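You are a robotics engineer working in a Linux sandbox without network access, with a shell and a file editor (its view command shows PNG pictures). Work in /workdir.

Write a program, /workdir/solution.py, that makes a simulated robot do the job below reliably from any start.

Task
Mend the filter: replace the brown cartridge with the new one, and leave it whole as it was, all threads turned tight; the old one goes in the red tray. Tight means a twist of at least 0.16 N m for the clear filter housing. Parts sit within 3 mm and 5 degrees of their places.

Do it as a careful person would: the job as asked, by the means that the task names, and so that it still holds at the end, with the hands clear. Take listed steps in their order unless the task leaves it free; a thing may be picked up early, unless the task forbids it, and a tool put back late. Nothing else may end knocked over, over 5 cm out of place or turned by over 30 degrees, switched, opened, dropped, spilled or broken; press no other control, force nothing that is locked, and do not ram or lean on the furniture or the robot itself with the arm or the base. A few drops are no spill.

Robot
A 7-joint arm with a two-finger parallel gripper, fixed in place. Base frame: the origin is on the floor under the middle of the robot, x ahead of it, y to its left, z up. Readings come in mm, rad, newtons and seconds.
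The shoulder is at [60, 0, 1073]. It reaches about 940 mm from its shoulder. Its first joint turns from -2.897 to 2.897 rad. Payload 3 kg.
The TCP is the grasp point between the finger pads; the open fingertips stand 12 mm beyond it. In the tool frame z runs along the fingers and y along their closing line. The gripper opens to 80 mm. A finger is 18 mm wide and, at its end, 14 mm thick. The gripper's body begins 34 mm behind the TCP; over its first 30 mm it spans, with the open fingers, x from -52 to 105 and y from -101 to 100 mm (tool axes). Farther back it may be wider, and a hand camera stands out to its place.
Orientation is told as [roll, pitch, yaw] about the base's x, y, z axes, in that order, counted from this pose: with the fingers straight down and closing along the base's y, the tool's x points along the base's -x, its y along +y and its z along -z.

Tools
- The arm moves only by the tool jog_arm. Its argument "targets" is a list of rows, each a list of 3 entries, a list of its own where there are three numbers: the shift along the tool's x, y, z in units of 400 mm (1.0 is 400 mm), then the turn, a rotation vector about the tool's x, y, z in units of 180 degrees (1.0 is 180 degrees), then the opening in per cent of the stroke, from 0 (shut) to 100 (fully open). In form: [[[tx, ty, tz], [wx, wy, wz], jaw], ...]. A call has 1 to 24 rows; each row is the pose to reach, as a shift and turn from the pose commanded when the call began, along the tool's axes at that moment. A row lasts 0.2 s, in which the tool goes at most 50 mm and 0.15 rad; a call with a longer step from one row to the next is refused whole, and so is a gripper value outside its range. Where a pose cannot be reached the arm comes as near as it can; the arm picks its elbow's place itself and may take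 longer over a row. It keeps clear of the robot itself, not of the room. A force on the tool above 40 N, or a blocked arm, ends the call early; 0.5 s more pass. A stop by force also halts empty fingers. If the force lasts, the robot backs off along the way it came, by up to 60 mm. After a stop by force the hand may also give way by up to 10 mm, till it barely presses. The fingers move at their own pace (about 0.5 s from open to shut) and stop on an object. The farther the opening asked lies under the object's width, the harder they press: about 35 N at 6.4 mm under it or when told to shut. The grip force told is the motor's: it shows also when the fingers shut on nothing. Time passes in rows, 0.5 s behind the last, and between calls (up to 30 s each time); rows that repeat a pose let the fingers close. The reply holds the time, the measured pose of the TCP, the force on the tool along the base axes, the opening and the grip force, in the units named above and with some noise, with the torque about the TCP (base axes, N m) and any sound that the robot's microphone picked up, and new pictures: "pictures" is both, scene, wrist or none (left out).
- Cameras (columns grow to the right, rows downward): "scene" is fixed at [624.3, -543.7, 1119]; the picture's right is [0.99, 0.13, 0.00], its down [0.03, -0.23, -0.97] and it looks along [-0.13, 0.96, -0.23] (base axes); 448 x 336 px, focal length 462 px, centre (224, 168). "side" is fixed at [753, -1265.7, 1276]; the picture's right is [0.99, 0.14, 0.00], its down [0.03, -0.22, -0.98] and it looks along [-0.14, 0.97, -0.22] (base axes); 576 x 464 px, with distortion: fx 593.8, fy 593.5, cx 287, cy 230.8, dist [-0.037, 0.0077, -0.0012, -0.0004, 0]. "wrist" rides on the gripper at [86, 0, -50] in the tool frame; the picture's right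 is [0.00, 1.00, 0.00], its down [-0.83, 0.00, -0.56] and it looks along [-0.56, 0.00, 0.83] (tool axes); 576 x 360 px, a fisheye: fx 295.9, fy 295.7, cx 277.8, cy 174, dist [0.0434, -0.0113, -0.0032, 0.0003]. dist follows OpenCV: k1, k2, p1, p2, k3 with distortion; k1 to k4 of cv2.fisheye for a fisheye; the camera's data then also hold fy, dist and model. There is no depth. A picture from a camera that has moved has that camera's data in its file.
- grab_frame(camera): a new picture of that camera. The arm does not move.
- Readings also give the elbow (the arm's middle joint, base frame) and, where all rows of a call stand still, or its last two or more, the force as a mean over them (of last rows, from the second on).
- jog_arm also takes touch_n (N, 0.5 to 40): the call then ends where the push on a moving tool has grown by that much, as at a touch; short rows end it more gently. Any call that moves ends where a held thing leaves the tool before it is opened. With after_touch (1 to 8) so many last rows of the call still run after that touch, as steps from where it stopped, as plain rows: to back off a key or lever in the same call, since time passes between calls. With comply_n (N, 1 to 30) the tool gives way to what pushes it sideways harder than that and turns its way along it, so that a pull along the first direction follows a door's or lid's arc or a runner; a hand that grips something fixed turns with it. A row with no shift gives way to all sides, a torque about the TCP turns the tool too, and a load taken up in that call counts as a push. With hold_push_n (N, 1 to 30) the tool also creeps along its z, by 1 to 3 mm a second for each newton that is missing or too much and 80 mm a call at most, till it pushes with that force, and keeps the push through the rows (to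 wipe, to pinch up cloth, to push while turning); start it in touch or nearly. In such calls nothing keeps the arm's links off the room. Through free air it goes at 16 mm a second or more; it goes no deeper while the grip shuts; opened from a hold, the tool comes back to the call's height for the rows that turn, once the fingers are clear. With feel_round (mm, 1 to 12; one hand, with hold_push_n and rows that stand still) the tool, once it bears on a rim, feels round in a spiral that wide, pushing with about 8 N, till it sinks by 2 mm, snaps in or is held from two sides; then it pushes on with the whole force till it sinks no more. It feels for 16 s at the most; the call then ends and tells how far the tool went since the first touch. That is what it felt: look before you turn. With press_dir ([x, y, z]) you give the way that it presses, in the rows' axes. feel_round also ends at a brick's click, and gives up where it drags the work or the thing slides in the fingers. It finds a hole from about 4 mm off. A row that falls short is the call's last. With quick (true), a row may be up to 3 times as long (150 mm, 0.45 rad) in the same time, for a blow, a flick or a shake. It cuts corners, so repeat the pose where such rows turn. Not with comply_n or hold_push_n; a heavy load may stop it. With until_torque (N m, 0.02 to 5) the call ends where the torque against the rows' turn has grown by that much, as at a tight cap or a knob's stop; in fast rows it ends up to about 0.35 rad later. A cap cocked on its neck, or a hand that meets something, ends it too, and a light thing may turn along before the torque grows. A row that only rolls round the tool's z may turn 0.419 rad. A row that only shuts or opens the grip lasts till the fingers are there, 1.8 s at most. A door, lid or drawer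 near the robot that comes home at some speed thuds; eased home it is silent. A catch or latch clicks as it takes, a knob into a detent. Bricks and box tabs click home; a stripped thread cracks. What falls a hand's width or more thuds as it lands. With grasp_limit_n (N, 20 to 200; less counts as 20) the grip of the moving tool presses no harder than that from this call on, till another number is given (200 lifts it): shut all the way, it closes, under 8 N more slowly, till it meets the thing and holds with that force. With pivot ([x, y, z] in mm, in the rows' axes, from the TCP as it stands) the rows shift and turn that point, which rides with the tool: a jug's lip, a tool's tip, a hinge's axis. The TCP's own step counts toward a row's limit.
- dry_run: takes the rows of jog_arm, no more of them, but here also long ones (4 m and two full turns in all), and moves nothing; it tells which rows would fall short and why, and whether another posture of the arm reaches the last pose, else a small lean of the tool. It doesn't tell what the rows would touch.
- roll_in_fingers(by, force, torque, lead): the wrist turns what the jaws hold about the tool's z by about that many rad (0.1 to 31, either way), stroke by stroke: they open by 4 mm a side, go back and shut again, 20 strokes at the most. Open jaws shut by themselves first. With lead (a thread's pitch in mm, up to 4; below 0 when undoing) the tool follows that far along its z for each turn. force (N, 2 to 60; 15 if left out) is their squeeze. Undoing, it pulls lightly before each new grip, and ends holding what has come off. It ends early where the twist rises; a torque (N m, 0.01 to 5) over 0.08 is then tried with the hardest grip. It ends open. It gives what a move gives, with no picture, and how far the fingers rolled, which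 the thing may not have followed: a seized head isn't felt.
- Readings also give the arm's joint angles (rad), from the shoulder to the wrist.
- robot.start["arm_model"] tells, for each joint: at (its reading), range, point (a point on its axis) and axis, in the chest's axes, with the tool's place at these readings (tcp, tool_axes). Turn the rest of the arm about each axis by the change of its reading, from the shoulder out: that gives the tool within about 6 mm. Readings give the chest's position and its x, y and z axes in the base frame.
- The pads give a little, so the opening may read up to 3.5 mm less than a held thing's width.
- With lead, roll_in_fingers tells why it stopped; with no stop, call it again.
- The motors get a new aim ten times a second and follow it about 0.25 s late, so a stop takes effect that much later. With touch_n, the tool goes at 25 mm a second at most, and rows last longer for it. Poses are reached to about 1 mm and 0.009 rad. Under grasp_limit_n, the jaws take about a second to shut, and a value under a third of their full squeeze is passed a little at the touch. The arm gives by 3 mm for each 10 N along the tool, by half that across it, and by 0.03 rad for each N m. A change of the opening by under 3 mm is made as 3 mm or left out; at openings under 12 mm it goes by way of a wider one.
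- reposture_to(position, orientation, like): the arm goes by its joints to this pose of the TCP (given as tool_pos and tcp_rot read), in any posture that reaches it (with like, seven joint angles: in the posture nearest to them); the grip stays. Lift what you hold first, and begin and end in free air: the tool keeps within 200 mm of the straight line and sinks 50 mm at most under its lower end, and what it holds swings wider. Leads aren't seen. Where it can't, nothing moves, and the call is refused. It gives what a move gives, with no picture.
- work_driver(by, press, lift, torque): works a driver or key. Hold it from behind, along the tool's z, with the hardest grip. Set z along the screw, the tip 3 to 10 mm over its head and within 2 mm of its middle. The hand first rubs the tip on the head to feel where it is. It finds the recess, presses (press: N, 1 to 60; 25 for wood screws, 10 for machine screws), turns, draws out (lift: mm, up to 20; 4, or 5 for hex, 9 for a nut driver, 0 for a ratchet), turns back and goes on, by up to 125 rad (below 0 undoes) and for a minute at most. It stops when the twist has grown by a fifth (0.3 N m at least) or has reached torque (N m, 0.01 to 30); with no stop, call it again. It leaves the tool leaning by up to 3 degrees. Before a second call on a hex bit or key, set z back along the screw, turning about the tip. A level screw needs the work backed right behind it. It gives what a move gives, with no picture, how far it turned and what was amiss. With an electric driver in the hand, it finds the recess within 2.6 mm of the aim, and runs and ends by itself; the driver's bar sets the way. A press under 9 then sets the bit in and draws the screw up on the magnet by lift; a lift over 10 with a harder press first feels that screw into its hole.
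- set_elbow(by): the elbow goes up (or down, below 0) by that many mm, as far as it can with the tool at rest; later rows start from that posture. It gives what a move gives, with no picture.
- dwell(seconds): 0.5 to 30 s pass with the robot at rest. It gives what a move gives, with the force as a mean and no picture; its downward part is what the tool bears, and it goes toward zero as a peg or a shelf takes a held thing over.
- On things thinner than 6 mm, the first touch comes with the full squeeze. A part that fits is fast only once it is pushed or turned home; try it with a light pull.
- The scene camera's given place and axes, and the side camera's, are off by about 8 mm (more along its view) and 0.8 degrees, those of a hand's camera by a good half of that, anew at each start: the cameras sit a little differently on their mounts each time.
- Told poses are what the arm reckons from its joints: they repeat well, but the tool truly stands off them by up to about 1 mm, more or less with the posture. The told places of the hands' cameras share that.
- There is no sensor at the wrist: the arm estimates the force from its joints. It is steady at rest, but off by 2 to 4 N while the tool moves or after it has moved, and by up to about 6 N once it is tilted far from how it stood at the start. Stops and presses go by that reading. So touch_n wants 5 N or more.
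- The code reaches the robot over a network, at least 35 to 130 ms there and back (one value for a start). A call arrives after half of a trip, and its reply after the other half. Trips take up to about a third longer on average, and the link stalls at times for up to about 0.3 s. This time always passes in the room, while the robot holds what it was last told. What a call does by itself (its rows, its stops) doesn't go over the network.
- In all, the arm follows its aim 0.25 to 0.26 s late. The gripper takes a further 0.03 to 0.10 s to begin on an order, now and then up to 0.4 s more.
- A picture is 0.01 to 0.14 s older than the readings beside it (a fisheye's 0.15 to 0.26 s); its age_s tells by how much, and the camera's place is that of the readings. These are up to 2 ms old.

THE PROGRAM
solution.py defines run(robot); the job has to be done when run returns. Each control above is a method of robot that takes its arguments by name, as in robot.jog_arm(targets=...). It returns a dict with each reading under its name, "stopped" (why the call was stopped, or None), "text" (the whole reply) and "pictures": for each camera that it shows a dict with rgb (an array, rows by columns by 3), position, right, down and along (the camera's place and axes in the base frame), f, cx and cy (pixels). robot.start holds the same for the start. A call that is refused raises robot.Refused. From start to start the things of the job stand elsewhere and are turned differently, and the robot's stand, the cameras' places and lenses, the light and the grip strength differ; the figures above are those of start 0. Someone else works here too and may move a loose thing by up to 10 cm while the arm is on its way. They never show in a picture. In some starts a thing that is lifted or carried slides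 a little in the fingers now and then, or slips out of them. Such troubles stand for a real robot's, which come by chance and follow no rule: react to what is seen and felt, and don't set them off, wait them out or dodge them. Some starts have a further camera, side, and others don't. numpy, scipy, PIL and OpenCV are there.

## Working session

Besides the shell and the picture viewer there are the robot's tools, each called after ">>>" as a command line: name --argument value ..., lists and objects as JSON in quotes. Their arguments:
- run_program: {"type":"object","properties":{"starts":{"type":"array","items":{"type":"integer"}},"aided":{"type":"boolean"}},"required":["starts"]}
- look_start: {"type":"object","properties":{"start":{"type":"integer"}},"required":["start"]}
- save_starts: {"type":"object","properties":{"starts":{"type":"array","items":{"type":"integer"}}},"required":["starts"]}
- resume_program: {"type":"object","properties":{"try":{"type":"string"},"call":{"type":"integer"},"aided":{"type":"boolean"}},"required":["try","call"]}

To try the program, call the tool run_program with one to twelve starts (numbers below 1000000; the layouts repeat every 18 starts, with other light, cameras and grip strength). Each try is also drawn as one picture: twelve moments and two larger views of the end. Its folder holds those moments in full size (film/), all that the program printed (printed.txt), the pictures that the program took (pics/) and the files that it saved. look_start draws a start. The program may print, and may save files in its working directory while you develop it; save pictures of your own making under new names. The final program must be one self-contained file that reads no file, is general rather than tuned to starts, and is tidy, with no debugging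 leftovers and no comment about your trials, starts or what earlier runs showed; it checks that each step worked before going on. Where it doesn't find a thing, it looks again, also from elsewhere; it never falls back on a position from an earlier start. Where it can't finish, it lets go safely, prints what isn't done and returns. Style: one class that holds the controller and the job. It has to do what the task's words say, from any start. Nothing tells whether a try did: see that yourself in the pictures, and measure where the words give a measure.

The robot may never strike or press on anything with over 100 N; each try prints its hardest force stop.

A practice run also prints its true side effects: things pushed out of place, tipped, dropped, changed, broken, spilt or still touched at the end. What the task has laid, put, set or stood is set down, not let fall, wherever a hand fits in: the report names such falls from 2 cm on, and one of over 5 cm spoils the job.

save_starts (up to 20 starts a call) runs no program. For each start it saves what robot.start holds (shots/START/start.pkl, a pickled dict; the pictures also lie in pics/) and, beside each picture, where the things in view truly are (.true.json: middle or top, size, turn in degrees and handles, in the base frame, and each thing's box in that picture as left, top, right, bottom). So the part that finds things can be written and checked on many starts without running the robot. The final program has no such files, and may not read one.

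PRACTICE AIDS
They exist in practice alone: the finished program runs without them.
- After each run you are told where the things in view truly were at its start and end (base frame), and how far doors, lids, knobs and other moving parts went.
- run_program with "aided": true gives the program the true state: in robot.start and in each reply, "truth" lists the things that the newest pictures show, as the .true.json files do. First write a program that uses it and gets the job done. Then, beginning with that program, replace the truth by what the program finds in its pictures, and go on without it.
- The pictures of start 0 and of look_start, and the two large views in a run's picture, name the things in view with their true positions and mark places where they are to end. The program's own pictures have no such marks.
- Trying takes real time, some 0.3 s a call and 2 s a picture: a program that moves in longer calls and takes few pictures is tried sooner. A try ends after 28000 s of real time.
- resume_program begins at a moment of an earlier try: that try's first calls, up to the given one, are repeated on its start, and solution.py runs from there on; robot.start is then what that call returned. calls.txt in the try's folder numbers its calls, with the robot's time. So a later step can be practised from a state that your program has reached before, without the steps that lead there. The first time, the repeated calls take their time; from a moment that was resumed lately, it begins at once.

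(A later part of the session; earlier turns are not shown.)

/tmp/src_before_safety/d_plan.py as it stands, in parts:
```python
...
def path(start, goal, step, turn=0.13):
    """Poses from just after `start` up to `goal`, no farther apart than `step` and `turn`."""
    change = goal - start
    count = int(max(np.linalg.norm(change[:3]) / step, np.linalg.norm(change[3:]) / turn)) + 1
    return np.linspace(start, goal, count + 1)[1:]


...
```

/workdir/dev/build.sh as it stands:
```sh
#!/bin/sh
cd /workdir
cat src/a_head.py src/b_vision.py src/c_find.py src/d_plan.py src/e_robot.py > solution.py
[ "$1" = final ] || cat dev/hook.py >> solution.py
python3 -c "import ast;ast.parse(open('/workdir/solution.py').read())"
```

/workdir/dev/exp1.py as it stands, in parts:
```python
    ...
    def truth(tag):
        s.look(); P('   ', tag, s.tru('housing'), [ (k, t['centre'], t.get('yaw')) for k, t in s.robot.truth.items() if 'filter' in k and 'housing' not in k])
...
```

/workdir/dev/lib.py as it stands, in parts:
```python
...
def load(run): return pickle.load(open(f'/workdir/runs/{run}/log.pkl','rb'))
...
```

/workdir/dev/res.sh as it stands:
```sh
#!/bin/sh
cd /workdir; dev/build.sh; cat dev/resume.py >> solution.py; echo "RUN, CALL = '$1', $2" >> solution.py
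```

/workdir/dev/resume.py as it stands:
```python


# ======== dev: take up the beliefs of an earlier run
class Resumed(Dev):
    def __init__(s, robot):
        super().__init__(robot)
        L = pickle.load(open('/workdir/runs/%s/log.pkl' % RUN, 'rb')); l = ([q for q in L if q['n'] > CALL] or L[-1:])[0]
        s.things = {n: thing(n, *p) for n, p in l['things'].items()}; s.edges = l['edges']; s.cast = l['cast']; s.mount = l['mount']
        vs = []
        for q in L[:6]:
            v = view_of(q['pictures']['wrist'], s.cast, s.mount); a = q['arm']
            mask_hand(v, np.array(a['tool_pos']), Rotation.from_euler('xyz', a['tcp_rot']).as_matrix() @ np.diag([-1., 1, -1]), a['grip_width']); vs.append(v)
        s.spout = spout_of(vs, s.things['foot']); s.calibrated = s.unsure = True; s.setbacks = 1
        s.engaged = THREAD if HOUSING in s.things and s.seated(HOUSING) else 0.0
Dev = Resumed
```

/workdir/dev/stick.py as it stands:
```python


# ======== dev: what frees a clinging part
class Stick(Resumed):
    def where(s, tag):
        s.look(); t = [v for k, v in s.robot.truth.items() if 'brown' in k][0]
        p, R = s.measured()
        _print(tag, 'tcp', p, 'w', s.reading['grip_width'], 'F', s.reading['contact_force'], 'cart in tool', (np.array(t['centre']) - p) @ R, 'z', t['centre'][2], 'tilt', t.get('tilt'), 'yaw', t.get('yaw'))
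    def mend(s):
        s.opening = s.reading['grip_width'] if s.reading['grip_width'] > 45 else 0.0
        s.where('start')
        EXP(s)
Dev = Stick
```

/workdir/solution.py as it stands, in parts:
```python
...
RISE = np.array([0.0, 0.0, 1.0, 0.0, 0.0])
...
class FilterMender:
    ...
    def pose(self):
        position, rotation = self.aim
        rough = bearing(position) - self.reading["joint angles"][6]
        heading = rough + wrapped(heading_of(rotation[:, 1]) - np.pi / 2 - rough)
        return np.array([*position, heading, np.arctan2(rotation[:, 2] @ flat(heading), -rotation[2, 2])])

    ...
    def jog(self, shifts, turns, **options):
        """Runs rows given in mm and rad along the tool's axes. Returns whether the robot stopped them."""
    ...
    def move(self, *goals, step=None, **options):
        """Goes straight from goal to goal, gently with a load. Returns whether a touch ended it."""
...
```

>>> resume_program --try "058_start250" --call 110 --aided true

```text
start 250: the program ran to its end; ended at 274 s after 41 calls; force stops 0; side effects: cartridge old is still touched; picture: runs/059_start250/film.png
truly, at the start (base frame, mm): new cartridge middle [366.0, 436.0, 789.0], turned -103.0 degrees; clear filter housing middle [506.0, 400.0, 830.0], turned -45.0 degrees; brown cartridge middle [506.0, 400.0, 823.0], turned -45.0 degrees; red tray top [651.0, 262.0, 742.0], turned -45.0 degrees; red tray middle [651.0, 262.0, 753.0], turned -45.0 degrees; filter foot middle [518.0, 394.0, 771.0], turned -45.0 degrees; blue filter mat middle [509.0, 403.0, 734.0], turned -45.0 degrees
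truly, at the end (base frame, mm): new cartridge middle [365.0, 436.0, 789.0], turned -103.0 degrees; clear filter housing middle [414.0, 544.0, 767.0], turned 35.0 degrees; brown cartridge middle [641.0, 270.0, 848.0], turned -49.0 degrees; red tray top [651.0, 262.0, 742.0], turned -45.0 degrees; red tray middle [651.0, 262.0, 753.0], turned -45.0 degrees; filter foot middle [517.0, 394.0, 771.0], turned -45.0 degrees; blue filter mat middle [509.0, 403.0, 734.0], turned -45.0 degrees; tap filter leaflet middle [647.0, 698.0, 863.0], turned -57.0 degrees
start tcp [649.5 260.7 883.8] w 63.9 F [0.5, 2.2, -1.0] cart in tool [ 0.81 12.63 35.78] z 848.0 tilt 0 yaw -49.0
down tcp [649.4 261.1 829.5] w 64.1 F [1.5, 3.1, 3.0] cart in tool [ 0.57 12.65 35.61] z 794.0 tilt 0 yaw -49.0
shut tcp [649.6 260.6 829.4] w 38.9 F [1.1, 1.8, -0.5] cart in tool [ 0.84 -0.28 35.4 ] z 794.0 tilt 0 yaw -49.0
open tcp [649.6 260.6 829.4] w 63.9 F [1.1, 1.4, -0.6] cart in tool [ 0.99 12.52 36.46] z 793.0 tilt 0 yaw -49.0
up tcp [649.9 260.8 883.8] w 63.9 F [-0.1, 0.8, -0.8] cart in tool [ 1.24 12.84 35.77] z 848.0 tilt 0 yaw -49.0
down tcp [649.9 261.2 829.5] w 63.9 F [-0.9, 0.2, 0.7] cart in tool [ 1.67 12.27 35.55] z 794.0 tilt 0 yaw -49.0
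shut tcp [650.  260.6 829.4] w 38.9 F [-0.2, 1.4, 0.3] cart in tool [ 1.23 -0.04 35.4 ] z 794.0 tilt 0 yaw -49.0
open tcp [650.  260.6 829.4] w 63.9 F [-0.3, 1.0, 0.3] cart in tool [ 1.41 12.76 36.46] z 793.0 tilt 0 yaw -49.0
up tcp [649.9 261.  884. ] w 63.9 F [-1.2, -0.1, -1.3] cart in tool [ 1.34 12.68 35.97] z 848.0 tilt 0 yaw -49.0
down tcp [650.  260.7 829.8] w 63.9 F [-0.2, 1.5, -0.9] cart in tool [ 1.3  12.87 35.8 ] z 794.0 tilt 0 yaw -49.0
shut tcp [650.1 260.6 829.7] w 38.9 F [0.5, 1.3, -0.3] cart in tool [ 1.13  0.2  35.7 ] z 794.0 tilt 1 yaw -49.0
open tcp [650.1 260.6 829.8] w 63.9 F [0.4, 1.2, -0.2] cart in tool [ 1.32 13.01 35.8 ] z 794.0 tilt 0 yaw -49.0
up tcp [649.7 260.9 884. ] w 63.9 F [1.0, 1.2, -1.4] cart in tool [ 1.15 12.6  35.98] z 848.0 tilt 0 yaw -49.0
END t=274 calls=41 pics=13 cpu=1
```

```bash
cd /workdir && dev/res.sh 058_start250 110; cat dev/stick.py >> solution.py; cat >> solution.py <<'EOF'
def stuck(s):
    s.move(s.pose() + 30 * RISE, step=25); s.where('up')
    t = [v for k, v in s.robot.truth.items() if 'brown' in k][0]
    return t['centre'][2] > 805
def EXP(s):
    for n in (12, 20, 30):
        s.move(s.pose() - 70 * RISE, step=2.5, touch_n=6); s.where('down')
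        s.move(s.pose() - 14 * RISE, step=1.0, touch_n=n); s.where('pressed %d' % n)
        if not stuck(s): return
EOF
```

```text
(no output)
```

>>> resume_program --try "058_start250" --call 110 --aided true

```text
start 250: the program ran to its end; ended at 263 s after 25 calls; force stops 0; side effects: cartridge old is still touched; picture: runs/060_start250/film.png
truly, at the start (base frame, mm): new cartridge middle [366.0, 436.0, 789.0], turned -103.0 degrees; clear filter housing middle [506.0, 400.0, 830.0], turned -45.0 degrees; brown cartridge middle [506.0, 400.0, 823.0], turned -45.0 degrees; red tray top [651.0, 262.0, 742.0], turned -45.0 degrees; red tray middle [651.0, 262.0, 753.0], turned -45.0 degrees; filter foot middle [518.0, 394.0, 771.0], turned -45.0 degrees; blue filter mat middle [509.0, 403.0, 734.0], turned -45.0 degrees
truly, at the end (base frame, mm): new cartridge middle [366.0, 436.0, 789.0], turned -103.0 degrees; clear filter housing middle [414.0, 544.0, 767.0], turned 35.0 degrees; brown cartridge middle [642.0, 271.0, 793.0], turned -48.0 degrees; red tray top [651.0, 262.0, 742.0], turned -45.0 degrees; red tray middle [651.0, 262.0, 753.0], turned -45.0 degrees; filter foot middle [517.0, 394.0, 771.0], turned -45.0 degrees; blue filter mat middle [509.0, 403.0, 734.0], turned -45.0 degrees; tap filter leaflet middle [647.0, 698.0, 863.0], turned -57.0 degrees
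start tcp [649.5 260.7 883.8] w 63.9 F [0.5, 2.2, -0.9] cart in tool [ 0.81 12.63 35.78] z 848.0 tilt 0 yaw -49.0
down tcp [649.2 261.  829.4] w 64.0 F [2.3, 3.0, 1.7] cart in tool [ 0.35 12.61 35.51] z 794.0 tilt 1 yaw -49.0
pressed 12 tcp [649.6 261.2 829.4] w 64.1 F [-1.9, 2.0, 0.7] cart in tool [ 1.22 12.13 36.44] z 793.0 tilt 0 yaw -48.0
up tcp [649.4 260.8 858.5] w 63.9 F [-0.7, 0.7, -3.3] cart in tool [ 0.85 12.75 36.39] z 822.0 tilt 0 yaw -49.0
down tcp [650.  261.5 829.8] w 63.9 F [-1.5, 0.4, 0.5] cart in tool [ 1.71 12.14 35.84] z 794.0 tilt 0 yaw -49.0
pressed 20 tcp [650.  261.4 829.7] w 63.8 F [0.8, 1.7, 3.3] cart in tool [ 1.63 12.39 35.68] z 794.0 tilt 0 yaw -49.0
up tcp [649.1 261.2 858. ] w 63.9 F [0.2, 1.2, -2.8] cart in tool [ 1.55 12.68 35.96] z 822.0 tilt 0 yaw -49.0
down tcp [649.5 260.9 829.7] w 63.9 F [-0.1, 1.2, -0.9] cart in tool [ 0.9  12.48 35.68] z 794.0 tilt 0 yaw -49.0
Traceback (most recent call last):
  File "solution.py", line 1651, in run
    m.mend()
    ~~~~~~^^
  File "solution.py", line 1684, in mend
    EXP(s)
    ~~~^^^
  File "solution.py", line 1693, in EXP
    s.move(s.pose() - 14 * RISE, step=1.0, touch_n=n); s.where('pressed %d' % n)
    ~~~~~~^^^^^^^^^^^^^^^^^^^^^^^^^^^^^^^^^^^^^^^^^^^
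  File "solution.py", line 817, in move
    if self.jog((rows[:, :3] - position) @ rotation, turns, **options):
       ~~~~~~~~^^^^^^^^^^^^^^^^^^^^^^^^^^^^^^^^^^^^^^^^^^^^^^^^^^^^^^^
  File "solution.py", line 791, in jog
    raise Setback("the arm fell short of a pose")
<run_path>.Setback: the arm fell short of a pose

END t=263 calls=25 pics=8 cpu=1
```

```bash
cd /workdir && cut -c1-250 runs/060_start250/trace.txt | grep -v pic | head -30; python3 - <<'EOF'
import sys; sys.path.insert(0,'/workdir/dev')
import pickle, cv2, numpy as np
L=pickle.load(open('/workdir/runs/060_start250/log.pkl','rb'))
L0=pickle.load(open('/workdir/runs/058_start250/log.pkl','rb'))
ims=[L0[14],L0[15],L[0],L[2]]
out=[cv2.resize(np.asarray(l['pictures']['wrist']['rgb'])[230:360,190:430,::-1],None,fx=3.5,fy=3.5,interpolation=cv2.INTER_CUBIC) for l in ims]
out=[np.uint8(255*(o/255.)**0.6) for o in out]
cv2.imwrite('/workdir/dev/m.png',np.vstack([np.hstack(out[:2]),np.hstack(out[2:])]))
EOF
```

```text
  #1 t230.3 n1  [649.5, 260.7, 883.8] [-0.002, 0.004, 0.665] F [0.5, 2.2, -0.9] Tz 0.03 w 63.9 q [ 0.7   0.54 -0.3   1.84  0.22  0.8  -0.38] elb [ 253.  129. 1303.]  
  #3 t235.5 n22 {'touch_n': 6} [650.0, 261.7, 831.2] [-0.002, 0.004, 0.665] F [0.7, 1.2, 0.0] Tz 0.21 w 63.9 q [ 0.67  0.64 -0.27  1.83  0.24  0.71 -0.4 ] elb [ 271.  139. 1279.]  
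  #4 t237.0 n8 {'touch_n': 6} [650.1, 261.7, 829.5] [0.007, -0.002, 0.665] F [1.8, 1.5, 0.6] Tz 0.1 w 64.0 q [ 0.66  0.64 -0.26  1.83  0.25  0.7  -0.41] elb [ 273.  138. 1278.] stopped in row 4: the force on the tool changed by as much a 
  #5 t237.8 n1  [649.2, 261.0, 829.4] [0.009, -0.002, 0.665] F [2.3, 3.0, 1.7] Tz 0.01 w 64.0 q [ 0.66  0.64 -0.26  1.84  0.25  0.7  -0.41] elb [ 272.  138. 1279.]  
  #7 t240.3 n16 {'touch_n': 12} [649.7, 261.5, 829.4] [0.005, 0.004, 0.667] F [-2.1, 0.8, 0.5] Tz 0.12 w 64.0 q [ 0.66  0.64 -0.26  1.83  0.25  0.71 -0.41] elb [ 273.  138. 1278.] stopped in row 9: the force on the tool changed by as much a 
  #8 t241.1 n1  [649.6, 261.2, 829.4] [0.003, 0.002, 0.669] F [-1.9, 2.0, 0.7] Tz 0.18 w 64.1 q [ 0.66  0.64 -0.26  1.83  0.25  0.7  -0.41] elb [ 273.  138. 1279.]  
  #10 t242.4 n3  [649.4, 260.8, 858.6] [-0.009, 0.002, 0.666] F [-0.7, 0.7, -3.4] Tz 0.01 w 63.9 q [ 0.68  0.58 -0.28  1.84  0.21  0.74 -0.38] elb [ 262.  133. 1293.]  
  #11 t243.2 n1  [649.4, 260.8, 858.5] [-0.009, 0.002, 0.666] F [-0.7, 0.7, -3.3] Tz 0.01 w 63.9 q [ 0.68  0.58 -0.28  1.84  0.21  0.74 -0.38] elb [ 262.  133. 1293.]  
  #13 t246.9 n22 {'touch_n': 6} [650.1, 261.4, 829.8] [0.003, 0.003, 0.667] F [-1.6, 0.4, 0.6] Tz 0.12 w 63.9 q [ 0.65  0.64 -0.25  1.83  0.24  0.71 -0.4 ] elb [ 273.  137. 1279.] stopped in row 15: the force on the tool changed by as much  
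  #14 t247.7 n1  [650.0, 261.5, 829.8] [0.003, 0.003, 0.667] F [-1.5, 0.4, 0.5] Tz 0.12 w 63.9 q [ 0.65  0.64 -0.25  1.83  0.24  0.71 -0.4 ] elb [ 273.  137. 1279.]  
  #16 t251.2 n16 {'touch_n': 20} [650.6, 261.3, 829.5] [0.007, 0.0, 0.665] F [-0.5, 1.0, 1.7] Tz 0.1 w 63.9 q [ 0.65  0.64 -0.25  1.83  0.24  0.7  -0.4 ] elb [ 274.  136. 1279.] stopped in row 13: the force on the tool changed by as much  
  #17 t252.0 n1  [650.0, 261.4, 829.7] [-0.002, 0.004, 0.665] F [0.8, 1.7, 3.3] Tz 0.18 w 63.8 q [ 0.65  0.64 -0.25  1.83  0.23  0.7  -0.39] elb [ 273.  137. 1279.]  
  #19 t253.4 n3  [649.1, 261.3, 858.2] [-0.004, 0.004, 0.665] F [0.2, 1.2, -2.8] Tz 0.07 w 63.9 q [ 0.66  0.58 -0.26  1.84  0.21  0.75 -0.38] elb [ 263.  131. 1293.]  
  #20 t254.2 n1  [649.1, 261.2, 858.0] [-0.004, 0.005, 0.665] F [0.2, 1.2, -2.8] Tz 0.07 w 63.9 q [ 0.66  0.58 -0.26  1.84  0.21  0.75 -0.38] elb [ 263.  131. 1293.]  
  #22 t257.9 n22 {'touch_n': 6} [650.3, 261.1, 829.8] [-0.002, 0.005, 0.665] F [-0.7, 1.8, -0.5] Tz 0.18 w 63.9 q [ 0.65  0.64 -0.24  1.83  0.22  0.7  -0.39] elb [ 274.  136. 1279.] stopped in row 15: the force on the tool changed by as much  
  #23 t258.7 n1  [649.5, 260.9, 829.7] [-0.002, 0.005, 0.665] F [-0.1, 1.2, -0.9] Tz 0.16 w 63.9 q [ 0.65  0.64 -0.24  1.83  0.22  0.7  -0.39] elb [ 273.  136. 1279.]  
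  #25 t262.7 n16 {'touch_n': 30} [650.7, 262.3, 828.9] [0.017, 0.0, 0.668] F [-3.8, -2.3, 22.8] Tz 0.25 w 64.1 q [ 0.63  0.64 -0.23  1.82  0.24  0.71 -0.41] elb [ 276.  134. 1278.]  
Traceback (most recent call last):
  File "solution.py", line 1651, in run
    m.mend()
    ~~~~~~^^
  File "solution.py", line 1684, in mend
    EXP(s)
    ~~~^^^
  File "solution.py", line 1693, in EXP
    s.move(s.pose() - 14 * RISE, step=1.0, touch_n=n); s.where('pressed %d' % n)
    ~~~~~~^^^^^^^^^^^^^^^^^^^^^^^^^^^^^^^^^^^^^^^^^^^
  File "solution.py", line 817, in move
    if self.jog((rows[:, :3] - position) @ rotation, turns, **options):
       ~~~~~~~~^^^^^^^^^^^^^^^^^^^^^^^^^^^^^^^^^^^^^^^^^^^^^^^^^^^^^^^
```

View /workdir/dev/m.png

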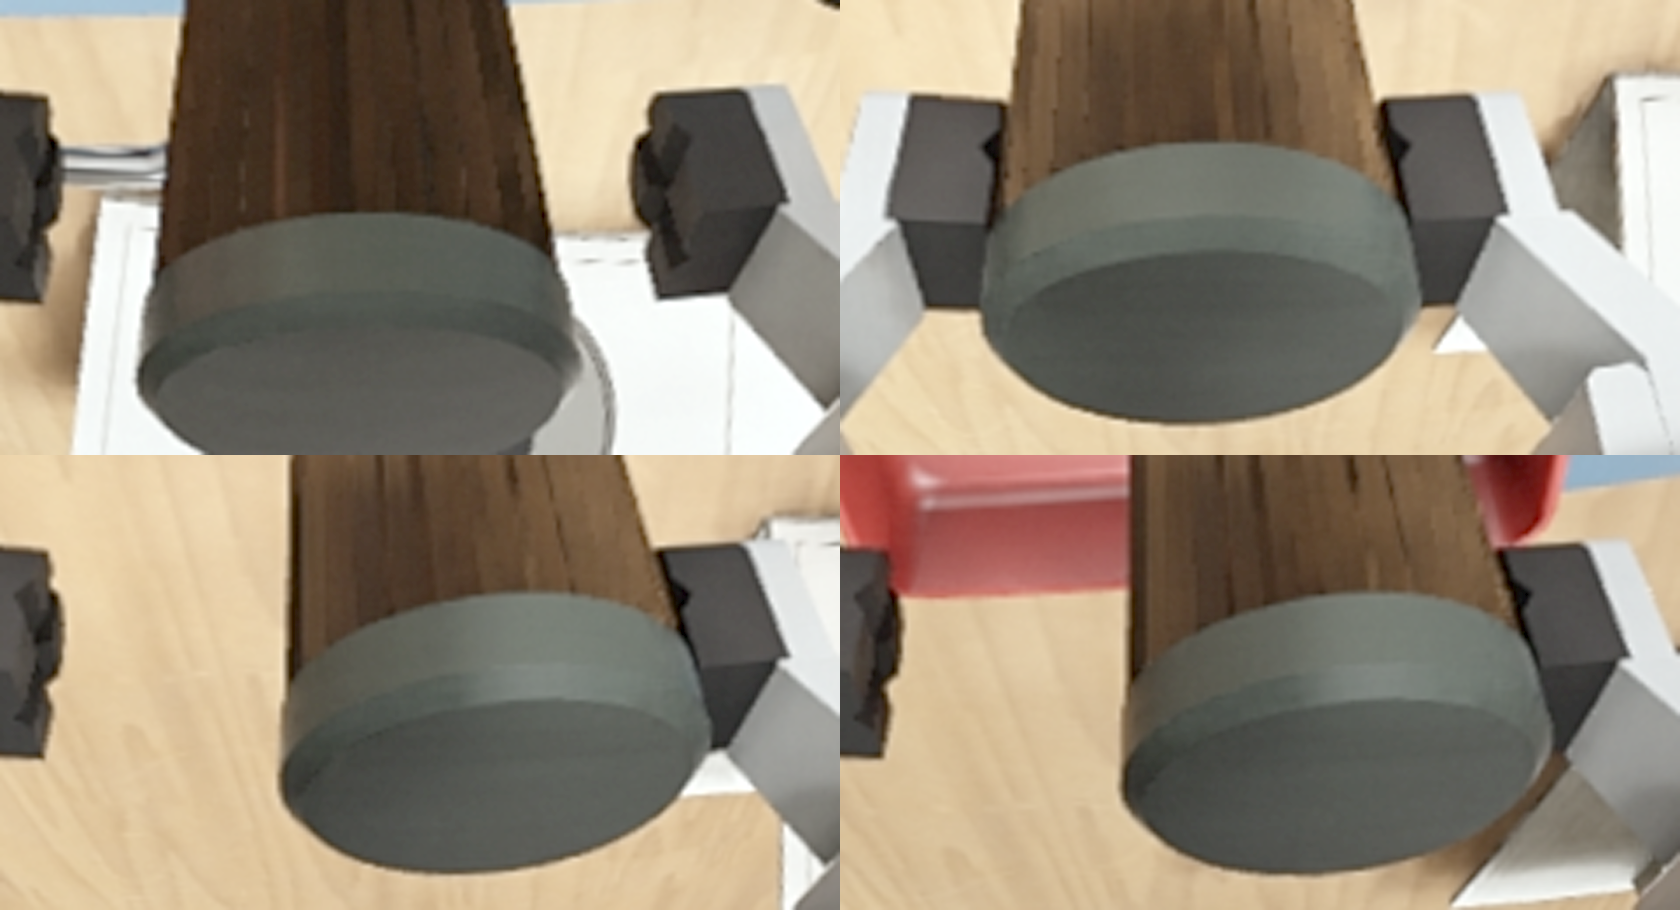

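```bash
cd /workdir && dev/res.sh 058_start250 110; cat dev/stick.py >> solution.py; cat >> solution.py <<'EOF'
def stuck(s):
    s.move(s.pose() + 30 * RISE, step=25); s.where('up')
    t = [v for k, v in s.robot.truth.items() if 'brown' in k][0]
    return t['centre'][2] > 805
def EXP(s):
    w = np.sin(np.linspace(0, 2 * np.pi, 21)[1:])[:, None]
    for tag, sh, tu in (('roll', (0, 0, 0), (0, 0, 0.5)), ('side y', (0, 12, 0), (0, 0, 0)), ('side x', (12, 0, 0), (0, 0, 0)), ('tilt y', (0, 0, 0), (0, 0.2, 0)), ('tilt x', (0, 0, 0), (0.2, 0, 0))):
        s.move(s.pose() - 70 * RISE, step=2.5, touch_n=6)
        s.jog(w * sh, w * tu, hold_push_n=15); s.where(tag)
        if not stuck(s): return
EOF
```

```text
(no output)
```

>>> resume_program --try "058_start250" --call 110 --aided true

```text
start 250: the program ran to its end; ended at 276 s after 31 calls; force stops 0; side effects: none; picture: runs/061_start250/film.png
truly, at the start (base frame, mm): new cartridge middle [366.0, 436.0, 789.0], turned -103.0 degrees; clear filter housing middle [506.0, 400.0, 830.0], turned -45.0 degrees; brown cartridge middle [506.0, 400.0, 823.0], turned -45.0 degrees; red tray top [651.0, 262.0, 742.0], turned -45.0 degrees; red tray middle [651.0, 262.0, 753.0], turned -45.0 degrees; filter foot middle [518.0, 394.0, 771.0], turned -45.0 degrees; blue filter mat middle [509.0, 403.0, 734.0], turned -45.0 degrees
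truly, at the end (base frame, mm): new cartridge middle [365.0, 436.0, 789.0], turned -103.0 degrees; clear filter housing middle [414.0, 544.0, 767.0], turned 35.0 degrees; brown cartridge middle [641.0, 269.0, 793.0], turned -48.0 degrees; red tray top [651.0, 261.0, 742.0], turned -45.0 degrees; red tray middle [651.0, 261.0, 753.0], turned -45.0 degrees; filter foot middle [517.0, 394.0, 771.0], turned -45.0 degrees; blue filter mat middle [509.0, 403.0, 734.0], turned -45.0 degrees; tap filter leaflet middle [647.0, 698.0, 863.0], turned -57.0 degrees
start tcp [649.5 260.7 883.8] w 63.9 F [0.6, 2.2, -1.0] cart in tool [ 0.81 12.63 35.78] z 848.0 tilt 0 yaw -49.0
roll tcp [650.5 262.1 828.7] w 64.3 F [-3.1, 2.9, 15.6] cart in tool [ 1.29 11.57 35.92] z 793.0 tilt 0 yaw -49.0
up tcp [649.4 261.2 849.5] w 63.9 F [-1.2, 1.2, -2.5] cart in tool [ 1.08 12.55 36.35] z 813.0 tilt 1 yaw -49.0
side y tcp [652.6 261.5 829.1] w 63.8 F [0.5, -0.3, 13.3] cart in tool [ 1.51  9.08 34.12] z 795.0 tilt 4 yaw -49.0
up tcp [649.5 261.7 849.4] w 63.9 F [0.2, 0.4, -2.3] cart in tool [ 0.9  12.71 36.35] z 813.0 tilt 0 yaw -49.0
side x tcp [652.2 265.3 829.5] w 64.2 F [2.9, 3.9, 14.8] cart in tool [ 0.86 10.97 35.59] z 794.0 tilt 2 yaw -49.0
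up tcp [650.1 262.3 849. ] w 63.9 F [-0.2, 2.0, -2.9] cart in tool [ 0.86 12.24 35.87] z 813.0 tilt 0 yaw -49.0
tilt y tcp [648.9 261.7 810.7] w 63.9 F [2.0, 3.3, 12.8] cart in tool [ 4.   11.16 16.62] z 794.0 tilt 2 yaw -48.0
up tcp [646.1 259.5 832.8] w 63.9 F [1.0, -0.2, -2.0] cart in tool [-1.99 10.62 39.79] z 793.0 tilt 0 yaw -48.0
END t=276 calls=31 pics=9 cpu=1
```

```bash
cd /workdir && grep -H "^!! Setback: stopped" runs/*/trace.txt | sed -E 's/\(the readings.*//' | cut -c1-160; echo; grep -v "^  #" runs/058_start251/trace.txt | cut -c1-220 | sed -n '20,140p'
```

```text
runs/020_start3/trace.txt:!! Setback: stopped in row 7: the held thing left the tool; the commanded pose is now the measured one.
runs/037_start25/trace.txt:!! Setback: stopped in row 21: the force on the tool passed its limit at 67 N 
runs/053_start238/trace.txt:!! Setback: stopped in row 17: the force on the tool passed its limit at 53 N 
runs/058_start250/trace.txt:!! Setback: stopped in row 17: the force on the tool passed its limit at 48 N 
runs/058_start250/trace.txt:!! Setback: stopped in row 18: the force on the tool passed its limit at 142 N 
runs/058_start260/trace.txt:!! Setback: stopped in row 1: the force on the tool passed its limit at 40 N 

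> carry cpu 13
   held p9 housing [ -0.79   0.98 126.25] [ 0.   -0.01 -1.  ] -> [ -0.79   0.98 126.25] [ 0.   -0.01 -1.  ] [326.5  680.08 825.54] true [326.0, 681.0, 824.0] tilt 0 yaw -25.0
   lowered 0.4
   note True p10 housing [325.16 679.4  800.69] [0. 0. 1.] 0.66 true [325.0, 680.0, 800.0] tilt 0 yaw -25.0
> bin_old cpu 14
> approach brown cartridge cpu 14
   note True p11 brown cartridge [611.43 504.97 824.74] [0. 0. 1.] 1.00 true [612.0, 506.0, 823.0] tilt 0 yaw -45.0
   note True p12 brown cartridge [611.28 504.93 824.67] [0. 0. 1.] 1.00 true [612.0, 506.0, 823.0] tilt 0 yaw -45.0
> carry tray cpu 14
   held p13 brown cartridge [12.   -0.17 82.06] [-0.15  0.   -0.99] -> [12.   -0.17 82.06] [-0.15  0.   -0.99] [755.74 366.07 847.17] true [756.0, 367.0, 846.0] tilt 0 yaw -45.0
   note True p13 tray [756.94 367.66 769.17] [0.71 0.7  0.  ] 1.00 true [757.0, 368.0, 753.0] tilt 0 yaw -45.0
   lowered 0.0
   note True p14 brown cartridge [757.65 367.95 794.55] [0. 0. 1.] 0.93 true [758.0, 368.0, 793.0] tilt 0 yaw -45.0
> fit_part new cartridge cpu 14
> approach new cartridge cpu 15
   note True p15 new cartridge [546.06 687.98 790.67] [0. 0. 1.] 0.96 true [547.0, 690.0, 789.0] tilt 0 yaw -65.0
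   note True p16 new cartridge [547.45 691.24 790.65] [0. 0. 1.] 0.91 true [547.0, 690.0, 789.0] tilt 0 yaw -65.0
> carry foot cpu 15
   held p17 new cartridge [35.97  0.37 74.85] [-0.43 -0.   -0.9 ] -> [35.97  0.37 74.85] [-0.43 -0.   -0.9 ] [613.04 505.03 870.06] true [612.0, 505.0, 869.0] tilt 0 yaw -48.0
   note True p17 foot [611.36 504.59 766.12] [0. 0. 1.] 0.80 true [624.0, 500.0, 771.0] tilt 0 yaw -45.0
   lowered 0.0
   note True p18 new cartridge [611.39 504.57 824.51] [0. 0. 1.] 0.87 true [611.0, 505.0, 823.0] tilt 0 yaw -48.0
!! SHIFTED ['foot', 'new cartridge'] [ 82.08 -55.58   0.  ]
> fit_part housing cpu 15
> approach housing cpu 15
   note True p19 housing [325.14 679.3  800.79] [0. 0. 1.] 0.85 true [325.0, 680.0, 800.0] tilt 0 yaw -25.0
   note True p20 housing [325.25 678.63 800.74] [0. 0. 1.] 0.91 true [325.0, 680.0, 800.0] tilt 0 yaw -25.0
> carry foot cpu 16
   held p21 housing [ 19.1    1.09 124.1 ] [-0.15 -0.01 -0.99] -> [ 19.1    1.09 124.1 ] [-0.15 -0.01 -0.99] [694.44 448.07 971.64] true [666.0, 429.0, 978.0] tilt 36 yaw -66.0
   note False p21 foot [695.66 450.7  765.7 ] [0. 0. 1.] 0.14 true [643.0, 471.0, 771.0] tilt 0 yaw -26.0
   note False p22 foot [632.85 474.99 766.1 ] [0. 0. 1.] 0.17 true [643.0, 471.0, 771.0] tilt 0 yaw -26.0
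!! Setback: the foot is not where it was.
> free_hand cpu 17
> carry cpu 17
   held p23 housing [ 19.1    1.09 124.1 ] [-0.15 -0.01 -0.99] -> [ 19.1    1.09 124.1 ] [-0.15 -0.01 -0.99] [506.15 579.17 834.84] true [480.0, 559.0, 840.0] tilt 37 yaw -61.0
   lowered -3.8
   note False p24 housing [504.27 581.31 808.99] [0. 0. 1.] 0.20 true [516.0, 586.0, 767.0] tilt 90 yaw -52.0
> review cpu 18
   note True p27 foot [629.89 472.15 766.05] [0. 0. 1.] 0.94 true [643.0, 471.0, 771.0] tilt 0 yaw -26.0
   note True p27 tray [756.15 366.35 769.23] [0.71 0.71 0.  ] 0.99 true [757.0, 368.0, 753.0] tilt 0 yaw -45.0
> locate housing cpu 18
   note True p27 housing [515.1  585.38 768.69] [ 0.78  0.62 -0.05] 0.79 true [516.0, 586.0, 767.0] tilt 90 yaw -52.0
   note True p27 new cartridge [629.07 472.14 824.34] [0. 0. 1.] 0.68 true [630.0, 473.0, 823.0] tilt 0 yaw -29.0
   note True p27 brown cartridge [758.   367.03 794.38] [0. 0. 1.] 0.76 true [758.0, 368.0, 793.0] tilt 0 yaw -45.0
> tell_ends housing cpu 26
   note True p28 housing [514.7  585.29 769.3 ] [ 0.8   0.6  -0.03] 0.88 true [516.0, 586.0, 767.0] tilt 90 yaw -52.0
   ends housing [514.7  585.29 769.3 ] [ 0.8   0.6  -0.03] 0.88 true [516.0, 586.0, 767.0] tilt 90 yaw -52.0
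> fit_part housing cpu 26
> stand_up housing cpu 26
> approach housing cpu 26
   note True p29 housing [514.74 584.94 771.07] [ 0.79  0.61 -0.04] 0.87 true [516.0, 586.0, 767.0] tilt 90 yaw -52.0
> carry cpu 27
   held p30 housing [37.82  0.08  1.58] [-1.    0.01  0.04] -> [37.82  0.08  1.58] [-1.    0.01  0.04] [485.71 638.33 794.6 ] true [483.0, 640.0, 790.0] tilt 88 yaw 81.0
   lowered 5.3
   note True p31 housing [483.9  638.86 771.42] [-0.99  0.16 -0.04] 0.87 true [482.0, 640.0, 767.0] tilt 90 yaw 81.0
> fit_part housing cpu 27
> stand_up housing cpu 27
> approach housing cpu 28
   note True p32 housing [482.44 639.45 770.79] [-0.99  0.16  0.04] 0.83 true [482.0, 640.0, 767.0] tilt 90 yaw 81.0
> carry cpu 28
!! Setback: the housing slipped out of the fingers.
> review cpu 28
   note True p35 foot [629.94 472.11 766.04] [0. 0. 1.] 0.94 true [643.0, 471.0, 771.0] tilt 0 yaw -26.0
   note True p35 tray [755.92 366.3  769.26] [0.71 0.71 0.  ] 0.98 true [757.0, 368.0, 753.0] tilt 0 yaw -45.0
> locate housing cpu 28
   note True p35 housing [472.99 620.89 768.8 ] [-0.9   0.44 -0.04] 0.84 true [474.0, 621.0, 767.0] tilt 90 yaw 65.0
   note True p35 new cartridge [628.95 472.23 824.36] [0. 0. 1.] 0.67 true [630.0, 473.0, 823.0] tilt 0 yaw -29.0
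   note True p35 brown cartridge [758.08 366.96 794.5 ] [0. 0. 1.] 0.75 true [758.0, 368.0, 793.0] tilt 0 yaw -45.0
> tell_ends housing cpu 35
   note True p36 housing [476.57 617.39 771.28] [-0.9   0.44 -0.04] 0.93 true [474.0, 621.0, 767.0] tilt 90 yaw 65.0
   ends housing [476.57 617.39 771.28] [-0.9   0.44 -0.04] 0.93 true [474.0, 621.0, 767.0] tilt 90 yaw 65.0
> fit_part housing cpu 35
> stand_up housing cpu 35
> approach housing cpu 36
   note True p37 housing [473.5  619.9  769.37] [-0.91  0.41  0.02] 0.82 true [474.0, 621.0, 767.0] tilt 90 yaw 65.0
> carry cpu 36
!! Setback: the housing slipped out of the fingers.
> review cpu 36
   note True p40 foot [630.07 472.17 765.96] [0. 0. 1.] 0.95 true [643.0, 471.0, 771.0] tilt 0 yaw -26.0
   note True p40 tray [756.09 366.49 769.21] [0.7  0.71 0.  ] 0.97 true [757.0, 368.0, 753.0] tilt 0 yaw -45.0
> locate housing cpu 36
   note True p40 housing [468.52 619.04 767.96] [-0.89  0.45 -0.04] 0.83 true [469.0, 619.0, 766.0] tilt 90 yaw 64.0
   note True p40 new cartridge [629.27 472.17 824.24] [0. 0. 1.] 0.70 true [630.0, 473.0, 823.0] tilt 0 yaw -29.0
   note True p40 brown cartridge [758.29 366.99 794.48] [0. 0. 1.] 0.77 true [758.0, 368.0, 793.0] tilt 0 yaw -45.0
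> tell_ends housing cpu 44
   note True p41 housing [472.15 615.49 770.53] [-0.89  0.45 -0.03] 0.93 true [469.0, 619.0, 766.0] tilt 90 yaw 64.0
   ends housing [472.15 615.49 770.53] [-0.89  0.45 -0.03] 0.93 true [469.0, 619.0, 766.0] tilt 90 yaw 64.0
> fit_part housing cpu 44
> stand_up housing cpu 44
> approach housing cpu 45
   note True p42 housing [469.69 618.54 768.76] [-0.9   0.44  0.03] 0.82 true [469.0, 619.0, 766.0] tilt 90 yaw 64.0
> carry cpu 45
   held p43 housing [93.46 -1.65 87.51] [-0.75  0.01 -0.66] -> [93.46 -1.65 87.51] [-0.75  0.01 -0.66] [465.45 618.64 834.69] true [464.0, 620.0, 834.0] tilt 2 yaw 28.0
   lowered 0.4
   note True p44 housing [468.32 615.05 808.45] [0. 0. 1.] 0.76 true [466.0, 619.0, 807.0] tilt 0 yaw 27.0
> fit_part housing cpu 46
> approach housing cpu 46
   note True p45 housing [465.97 618.68 808.62] [0. 0. 1.] 0.83 true [466.0, 619.0, 807.0] tilt 0 yaw 27.0
   note True p46 housing [466.23 618.21 808.63] [0. 0. 1.] 0.85 true [466.0, 619.0, 807.0] tilt 0 yaw 27.0
> carry foot cpu 46
!! Setback: the housing slipped out of the fingers.
> review cpu 46
   note True p49 foot [630.02 472.08 765.85] [0. 0. 1.] 0.96 true [643.0, 471.0, 771.0] tilt 0 yaw -26.0
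   note True p49 tray [756.29 366.18 769.12] [0.71 0.71 0.  ] 0.98 true [757.0, 368.0, 753.0] tilt 0 yaw -45.0
> locate housing cpu 46
   note True p49 housing [513.99 576.26 808.68] [0. 0. 1.] 0.87 true [515.0, 577.0, 807.0] tilt 0 yaw 20.0
   note True p49 new cartridge [629.31 472.1  824.07] [0. 0. 1.] 0.69 true [630.0, 473.0, 823.0] tilt 0 yaw -29.0
   note True p49 brown cartridge [758.25 366.91 794.48] [0. 0. 1.] 0.78 true [758.0, 368.0, 793.0] tilt 0 yaw -45.0
> tell_ends housing cpu 55
   note True p50 housing [513.84 575.95 808.68] [0. 0. 1.] 0.80 true [515.0, 577.0, 807.0] tilt 0 yaw 20.0
   ends housing [513.84 575.95 808.68] [0. 0. 1.] 0.80 true [515.0, 577.0, 807.0] tilt 0 yaw 20.0
> fit_part housing cpu 55
> approach housing cpu 55
   note True p51 housing [514.47 576.72 808.66] [0. 0. 1.] 0.88 true [515.0, 577.0, 807.0] tilt 0 yaw 20.0
   note True p52 housing [514.2  576.97 808.52] [0. 0. 1.] 0.89 true [515.0, 577.0, 807.0] tilt 0 yaw 20.0
> carry foot cpu 55
   held p53 housing [  0.32  -0.12 125.98] [ 0.  0. -1.] -> [  0.32  -0.12 125.98] [ 0.  0. -1.] [629.83 471.52 970.92] true [630.0, 472.0, 970.0] tilt 1 yaw 8.0
   note True p53 foot [629.65 472.5  765.89] [0. 0. 1.] 0.88 true [643.0, 471.0, 771.0] tilt 0 yaw -26.0
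   lowered 0.3
   note True p54 housing [629.71 472.48 839.41] [0. 0. 1.] 0.94 true [630.0, 473.0, 838.0] tilt 0 yaw 7.0
> screw_housing_on cpu 56
```

```bash
cd /workdir && grep -v "^  #" runs/058_start260/trace.txt | grep -E "^>|^!!|new cart" | cut -c1-200 | sed -n '10,150p'
```

```text
   ends new cartridge [513.13 674.15 790.37] [0. 0. 1.] 0.88 true [514.0, 674.0, 789.0] tilt 0 yaw 144.0
> take_housing_off cpu 12
> approach housing cpu 14
> carry cpu 14
> bin_old cpu 15
> approach brown cartridge cpu 15
> carry tray cpu 15
!! SHIFTED ['foot'] [-46.44  87.3    0.  ]
> fit_part new cartridge cpu 15
> approach new cartridge cpu 16
   note True p15 new cartridge [513.26 674.5  790.6 ] [0. 0. 1.] 0.95 true [514.0, 674.0, 789.0] tilt 0 yaw 144.0
   note True p16 new cartridge [511.78 672.52 790.37] [0. 0. 1.] 0.98 true [514.0, 674.0, 789.0] tilt 0 yaw 144.0
> carry foot cpu 16
!! Setback: the new cartridge slipped out of the fingers.
> review cpu 16
> locate new cartridge cpu 17
   note True p19 new cartridge [510.05 578.97 761.42] [0.5  0.87 0.01] 0.97 true [512.0, 579.0, 758.0] tilt 90 yaw 150.0
> tell_ends new cartridge cpu 20
   note True p20 new cartridge [510.3  579.66 759.21] [ 0.49  0.87 -0.02] 0.88 true [512.0, 579.0, 758.0] tilt 90 yaw 150.0
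   ends new cartridge [510.3  579.66 759.21] [-0.49 -0.87  0.02] 0.00 true [512.0, 579.0, 758.0] tilt 90 yaw 150.0
> fit_part new cartridge cpu 21
> stand_up new cartridge cpu 21
> shove new cartridge cpu 25
> review cpu 26
   note True p23 new cartridge [496.02 586.45 759.87] [-0.5  -0.87 -0.01] 0.97 true [498.0, 587.0, 758.0] tilt 90 yaw 151.0
> fit_part new cartridge cpu 26
> stand_up new cartridge cpu 26
> shove new cartridge cpu 31
> review cpu 32
   note True p26 new cartridge [506.84 606.96 759.25] [-0.49 -0.87 -0.01] 0.89 true [508.0, 607.0, 758.0] tilt 90 yaw 150.0
> fit_part new cartridge cpu 32
> stand_up new cartridge cpu 32
> shove new cartridge cpu 37
> review cpu 38
   note True p29 new cartridge [530.43 592.3  760.73] [-0.49 -0.87 -0.01] 0.94 true [532.0, 593.0, 758.0] tilt 90 yaw 151.0
> fit_part new cartridge cpu 39
> stand_up new cartridge cpu 39
> shove new cartridge cpu 43
> review cpu 44
   note True p32 new cartridge [517.45 558.53 760.19] [-0.49 -0.87 -0.02] 0.95 true [519.0, 559.0, 758.0] tilt 90 yaw 151.0
> fit_part new cartridge cpu 45
> stand_up new cartridge cpu 45
> shove new cartridge cpu 49
> review cpu 50
   note True p35 new cartridge [534.8  588.57 759.82] [-0.49 -0.87 -0.01] 0.98 true [536.0, 589.0, 758.0] tilt 90 yaw 151.0
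> fit_part new cartridge cpu 50
> stand_up new cartridge cpu 50
> shove new cartridge cpu 55
> review cpu 56
   note True p38 new cartridge [551.88 619.45 759.39] [-0.48 -0.88 -0.  ] 0.87 true [554.0, 620.0, 758.0] tilt 90 yaw 151.0
> fit_part new cartridge cpu 57
> stand_up new cartridge cpu 57
> shove new cartridge cpu 62
> review cpu 62
   note True p41 new cartridge [556.22 624.95 758.69] [-0.48 -0.87 -0.  ] 0.81 true [558.0, 625.0, 758.0] tilt 90 yaw 151.0
> fit_part new cartridge cpu 63
> stand_up new cartridge cpu 63
> shove new cartridge cpu 67
> review cpu 67
   note True p44 new cartridge [534.98 636.72 759.73] [-0.48 -0.88 -0.01] 0.79 true [537.0, 637.0, 758.0] tilt 90 yaw 151.0
> fit_part new cartridge cpu 68
> stand_up new cartridge cpu 68
> shove new cartridge cpu 72
> review cpu 72
   note True p47 new cartridge [541.7  648.07 759.57] [-0.48 -0.88 -0.  ] 0.82 true [543.0, 648.0, 758.0] tilt 90 yaw 151.0
> fit_part new cartridge cpu 73
> stand_up new cartridge cpu 73
> shove new cartridge cpu 78
> review cpu 79
   note True p50 new cartridge [541.64 644.26 760.82] [-0.52 -0.85  0.  ] 0.76 true [544.0, 645.0, 758.0] tilt 90 yaw 148.0
!! Setback: the new cartridge did not follow the fingertips.
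> review cpu 79
   note True p53 new cartridge [541.99 644.85 760.08] [-0.53 -0.85 -0.01] 0.84 true [544.0, 645.0, 758.0] tilt 90 yaw 148.0
> fit_part new cartridge cpu 80
> stand_up new cartridge cpu 80
> shove new cartridge cpu 85
> review cpu 85
   note True p56 new cartridge [539.82 638.47 762.77] [-0.54 -0.83 -0.15] 0.71 true [544.0, 643.0, 758.0] tilt 90 yaw 147.0
> fit_part new cartridge cpu 86
> stand_up new cartridge cpu 86
> shove new cartridge cpu 91
> review cpu 91
   note False p59 new cartridge [530.04 617.71 762.38] [-0.68 -0.71  0.17] 0.24 true [550.0, 641.0, 758.0] tilt 89 yaw 147.0
> locate new cartridge cpu 92
   note True p59 new cartridge [548.26 641.83 758.98] [0.54 0.84 0.02] 0.86 true [550.0, 641.0, 758.0] tilt 89 yaw 147.0
!! Setback: the new cartridge did not follow the fingertips.
> review cpu 95
   note True p62 new cartridge [547.74 641.48 759.92] [0.55 0.84 0.01] 0.84 true [550.0, 641.0, 758.0] tilt 89 yaw 147.0
> tell_ends new cartridge cpu 96
   note True p63 new cartridge [548.62 643.38 757.9 ] [ 0.55  0.84 -0.03] 0.77 true [550.0, 641.0, 758.0] tilt 89 yaw 147.0
   ends new cartridge [548.62 643.38 757.9 ] [-0.55 -0.84  0.03] 0.00 true [550.0, 641.0, 758.0] tilt 89 yaw 147.0
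> fit_part new cartridge cpu 96
> stand_up new cartridge cpu 96
> shove new cartridge cpu 101
> review cpu 101
   note True p66 new cartridge [581.12 619.04 759.11] [-0.53 -0.85  0.  ] 0.83 true [583.0, 619.0, 757.0] tilt 89 yaw 144.0
> fit_part new cartridge cpu 102
> stand_up new cartridge cpu 102
> shove new cartridge cpu 107
!! Setback: stopped in row 1: the force on the tool passed its limit at 40 N (the readings are from after the stop); the commanded pose is now the measured one.
> review cpu 107
   note True p69 new cartridge [569.4  601.43 759.84] [-0.53 -0.85 -0.01] 0.84 true [571.0, 602.0, 758.0] tilt 90 yaw 147.0
> fit_part new cartridge cpu 108
> stand_up new cartridge cpu 108
> shove new cartridge cpu 113
> review cpu 113
   note True p72 new cartridge [585.2  625.16 759.54] [-0.54 -0.84  0.  ] 0.81 true [587.0, 626.0, 757.0] tilt 90 yaw 145.0
> fit_part new cartridge cpu 114
> stand_up new cartridge cpu 114
> shove new cartridge cpu 118
> review cpu 119
   note True p75 new cartridge [559.04 642.53 759.65] [-0.54 -0.84  0.  ] 0.82 true [561.0, 643.0, 757.0] tilt 89 yaw 148.0
> fit_part new cartridge cpu 119
> stand_up new cartridge cpu 119
> shove new cartridge cpu 124
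> review cpu 124
   note True p78 new cartridge [590.32 622.61 759.32] [-0.54 -0.84  0.  ] 0.84 true [592.0, 623.0, 757.0] tilt 90 yaw -31.0
> fit_part new cartridge cpu 125
> stand_up new cartridge cpu 125
> shove new cartridge cpu 130
> review cpu 130
   note True p81 new cartridge [557.9  642.94 759.39] [-0.55 -0.84  0.01] 0.83 true [560.0, 643.0, 757.0] tilt 89 yaw 147.0
> fit_part new cartridge cpu 131
> stand_up new cartridge cpu 131
> shove new cartridge cpu 136
> review cpu 136
   note True p84 new cartridge [551.67 647.15 759.34] [-0.55 -0.83 -0.  ] 0.85 true [553.0, 647.0, 758.0] tilt 90 yaw 146.0
> fit_part new cartridge cpu 136
> stand_up new cartridge cpu 136
> shove new cartridge cpu 141
> review cpu 142
   note True p87 new cartridge [581.2  625.73 759.39] [-0.65 -0.76  0.  ] 0.84 true [583.0, 626.0, 757.0] tilt 90 yaw 139.0
> fit_part new cartridge cpu 142
> stand_up new cartridge cpu 142
> shove new cartridge cpu 147
> review cpu 147
   note True p90 new cartridge [552.62 651.31 759.39] [-0.64 -0.77  0.  ] 0.85 true [555.0, 651.0, 758.0] tilt 89 yaw 141.0
> fit_part new cartridge cpu 148
> stand_up new cartridge cpu 148
> shove new cartridge cpu 152
> review cpu 152
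```

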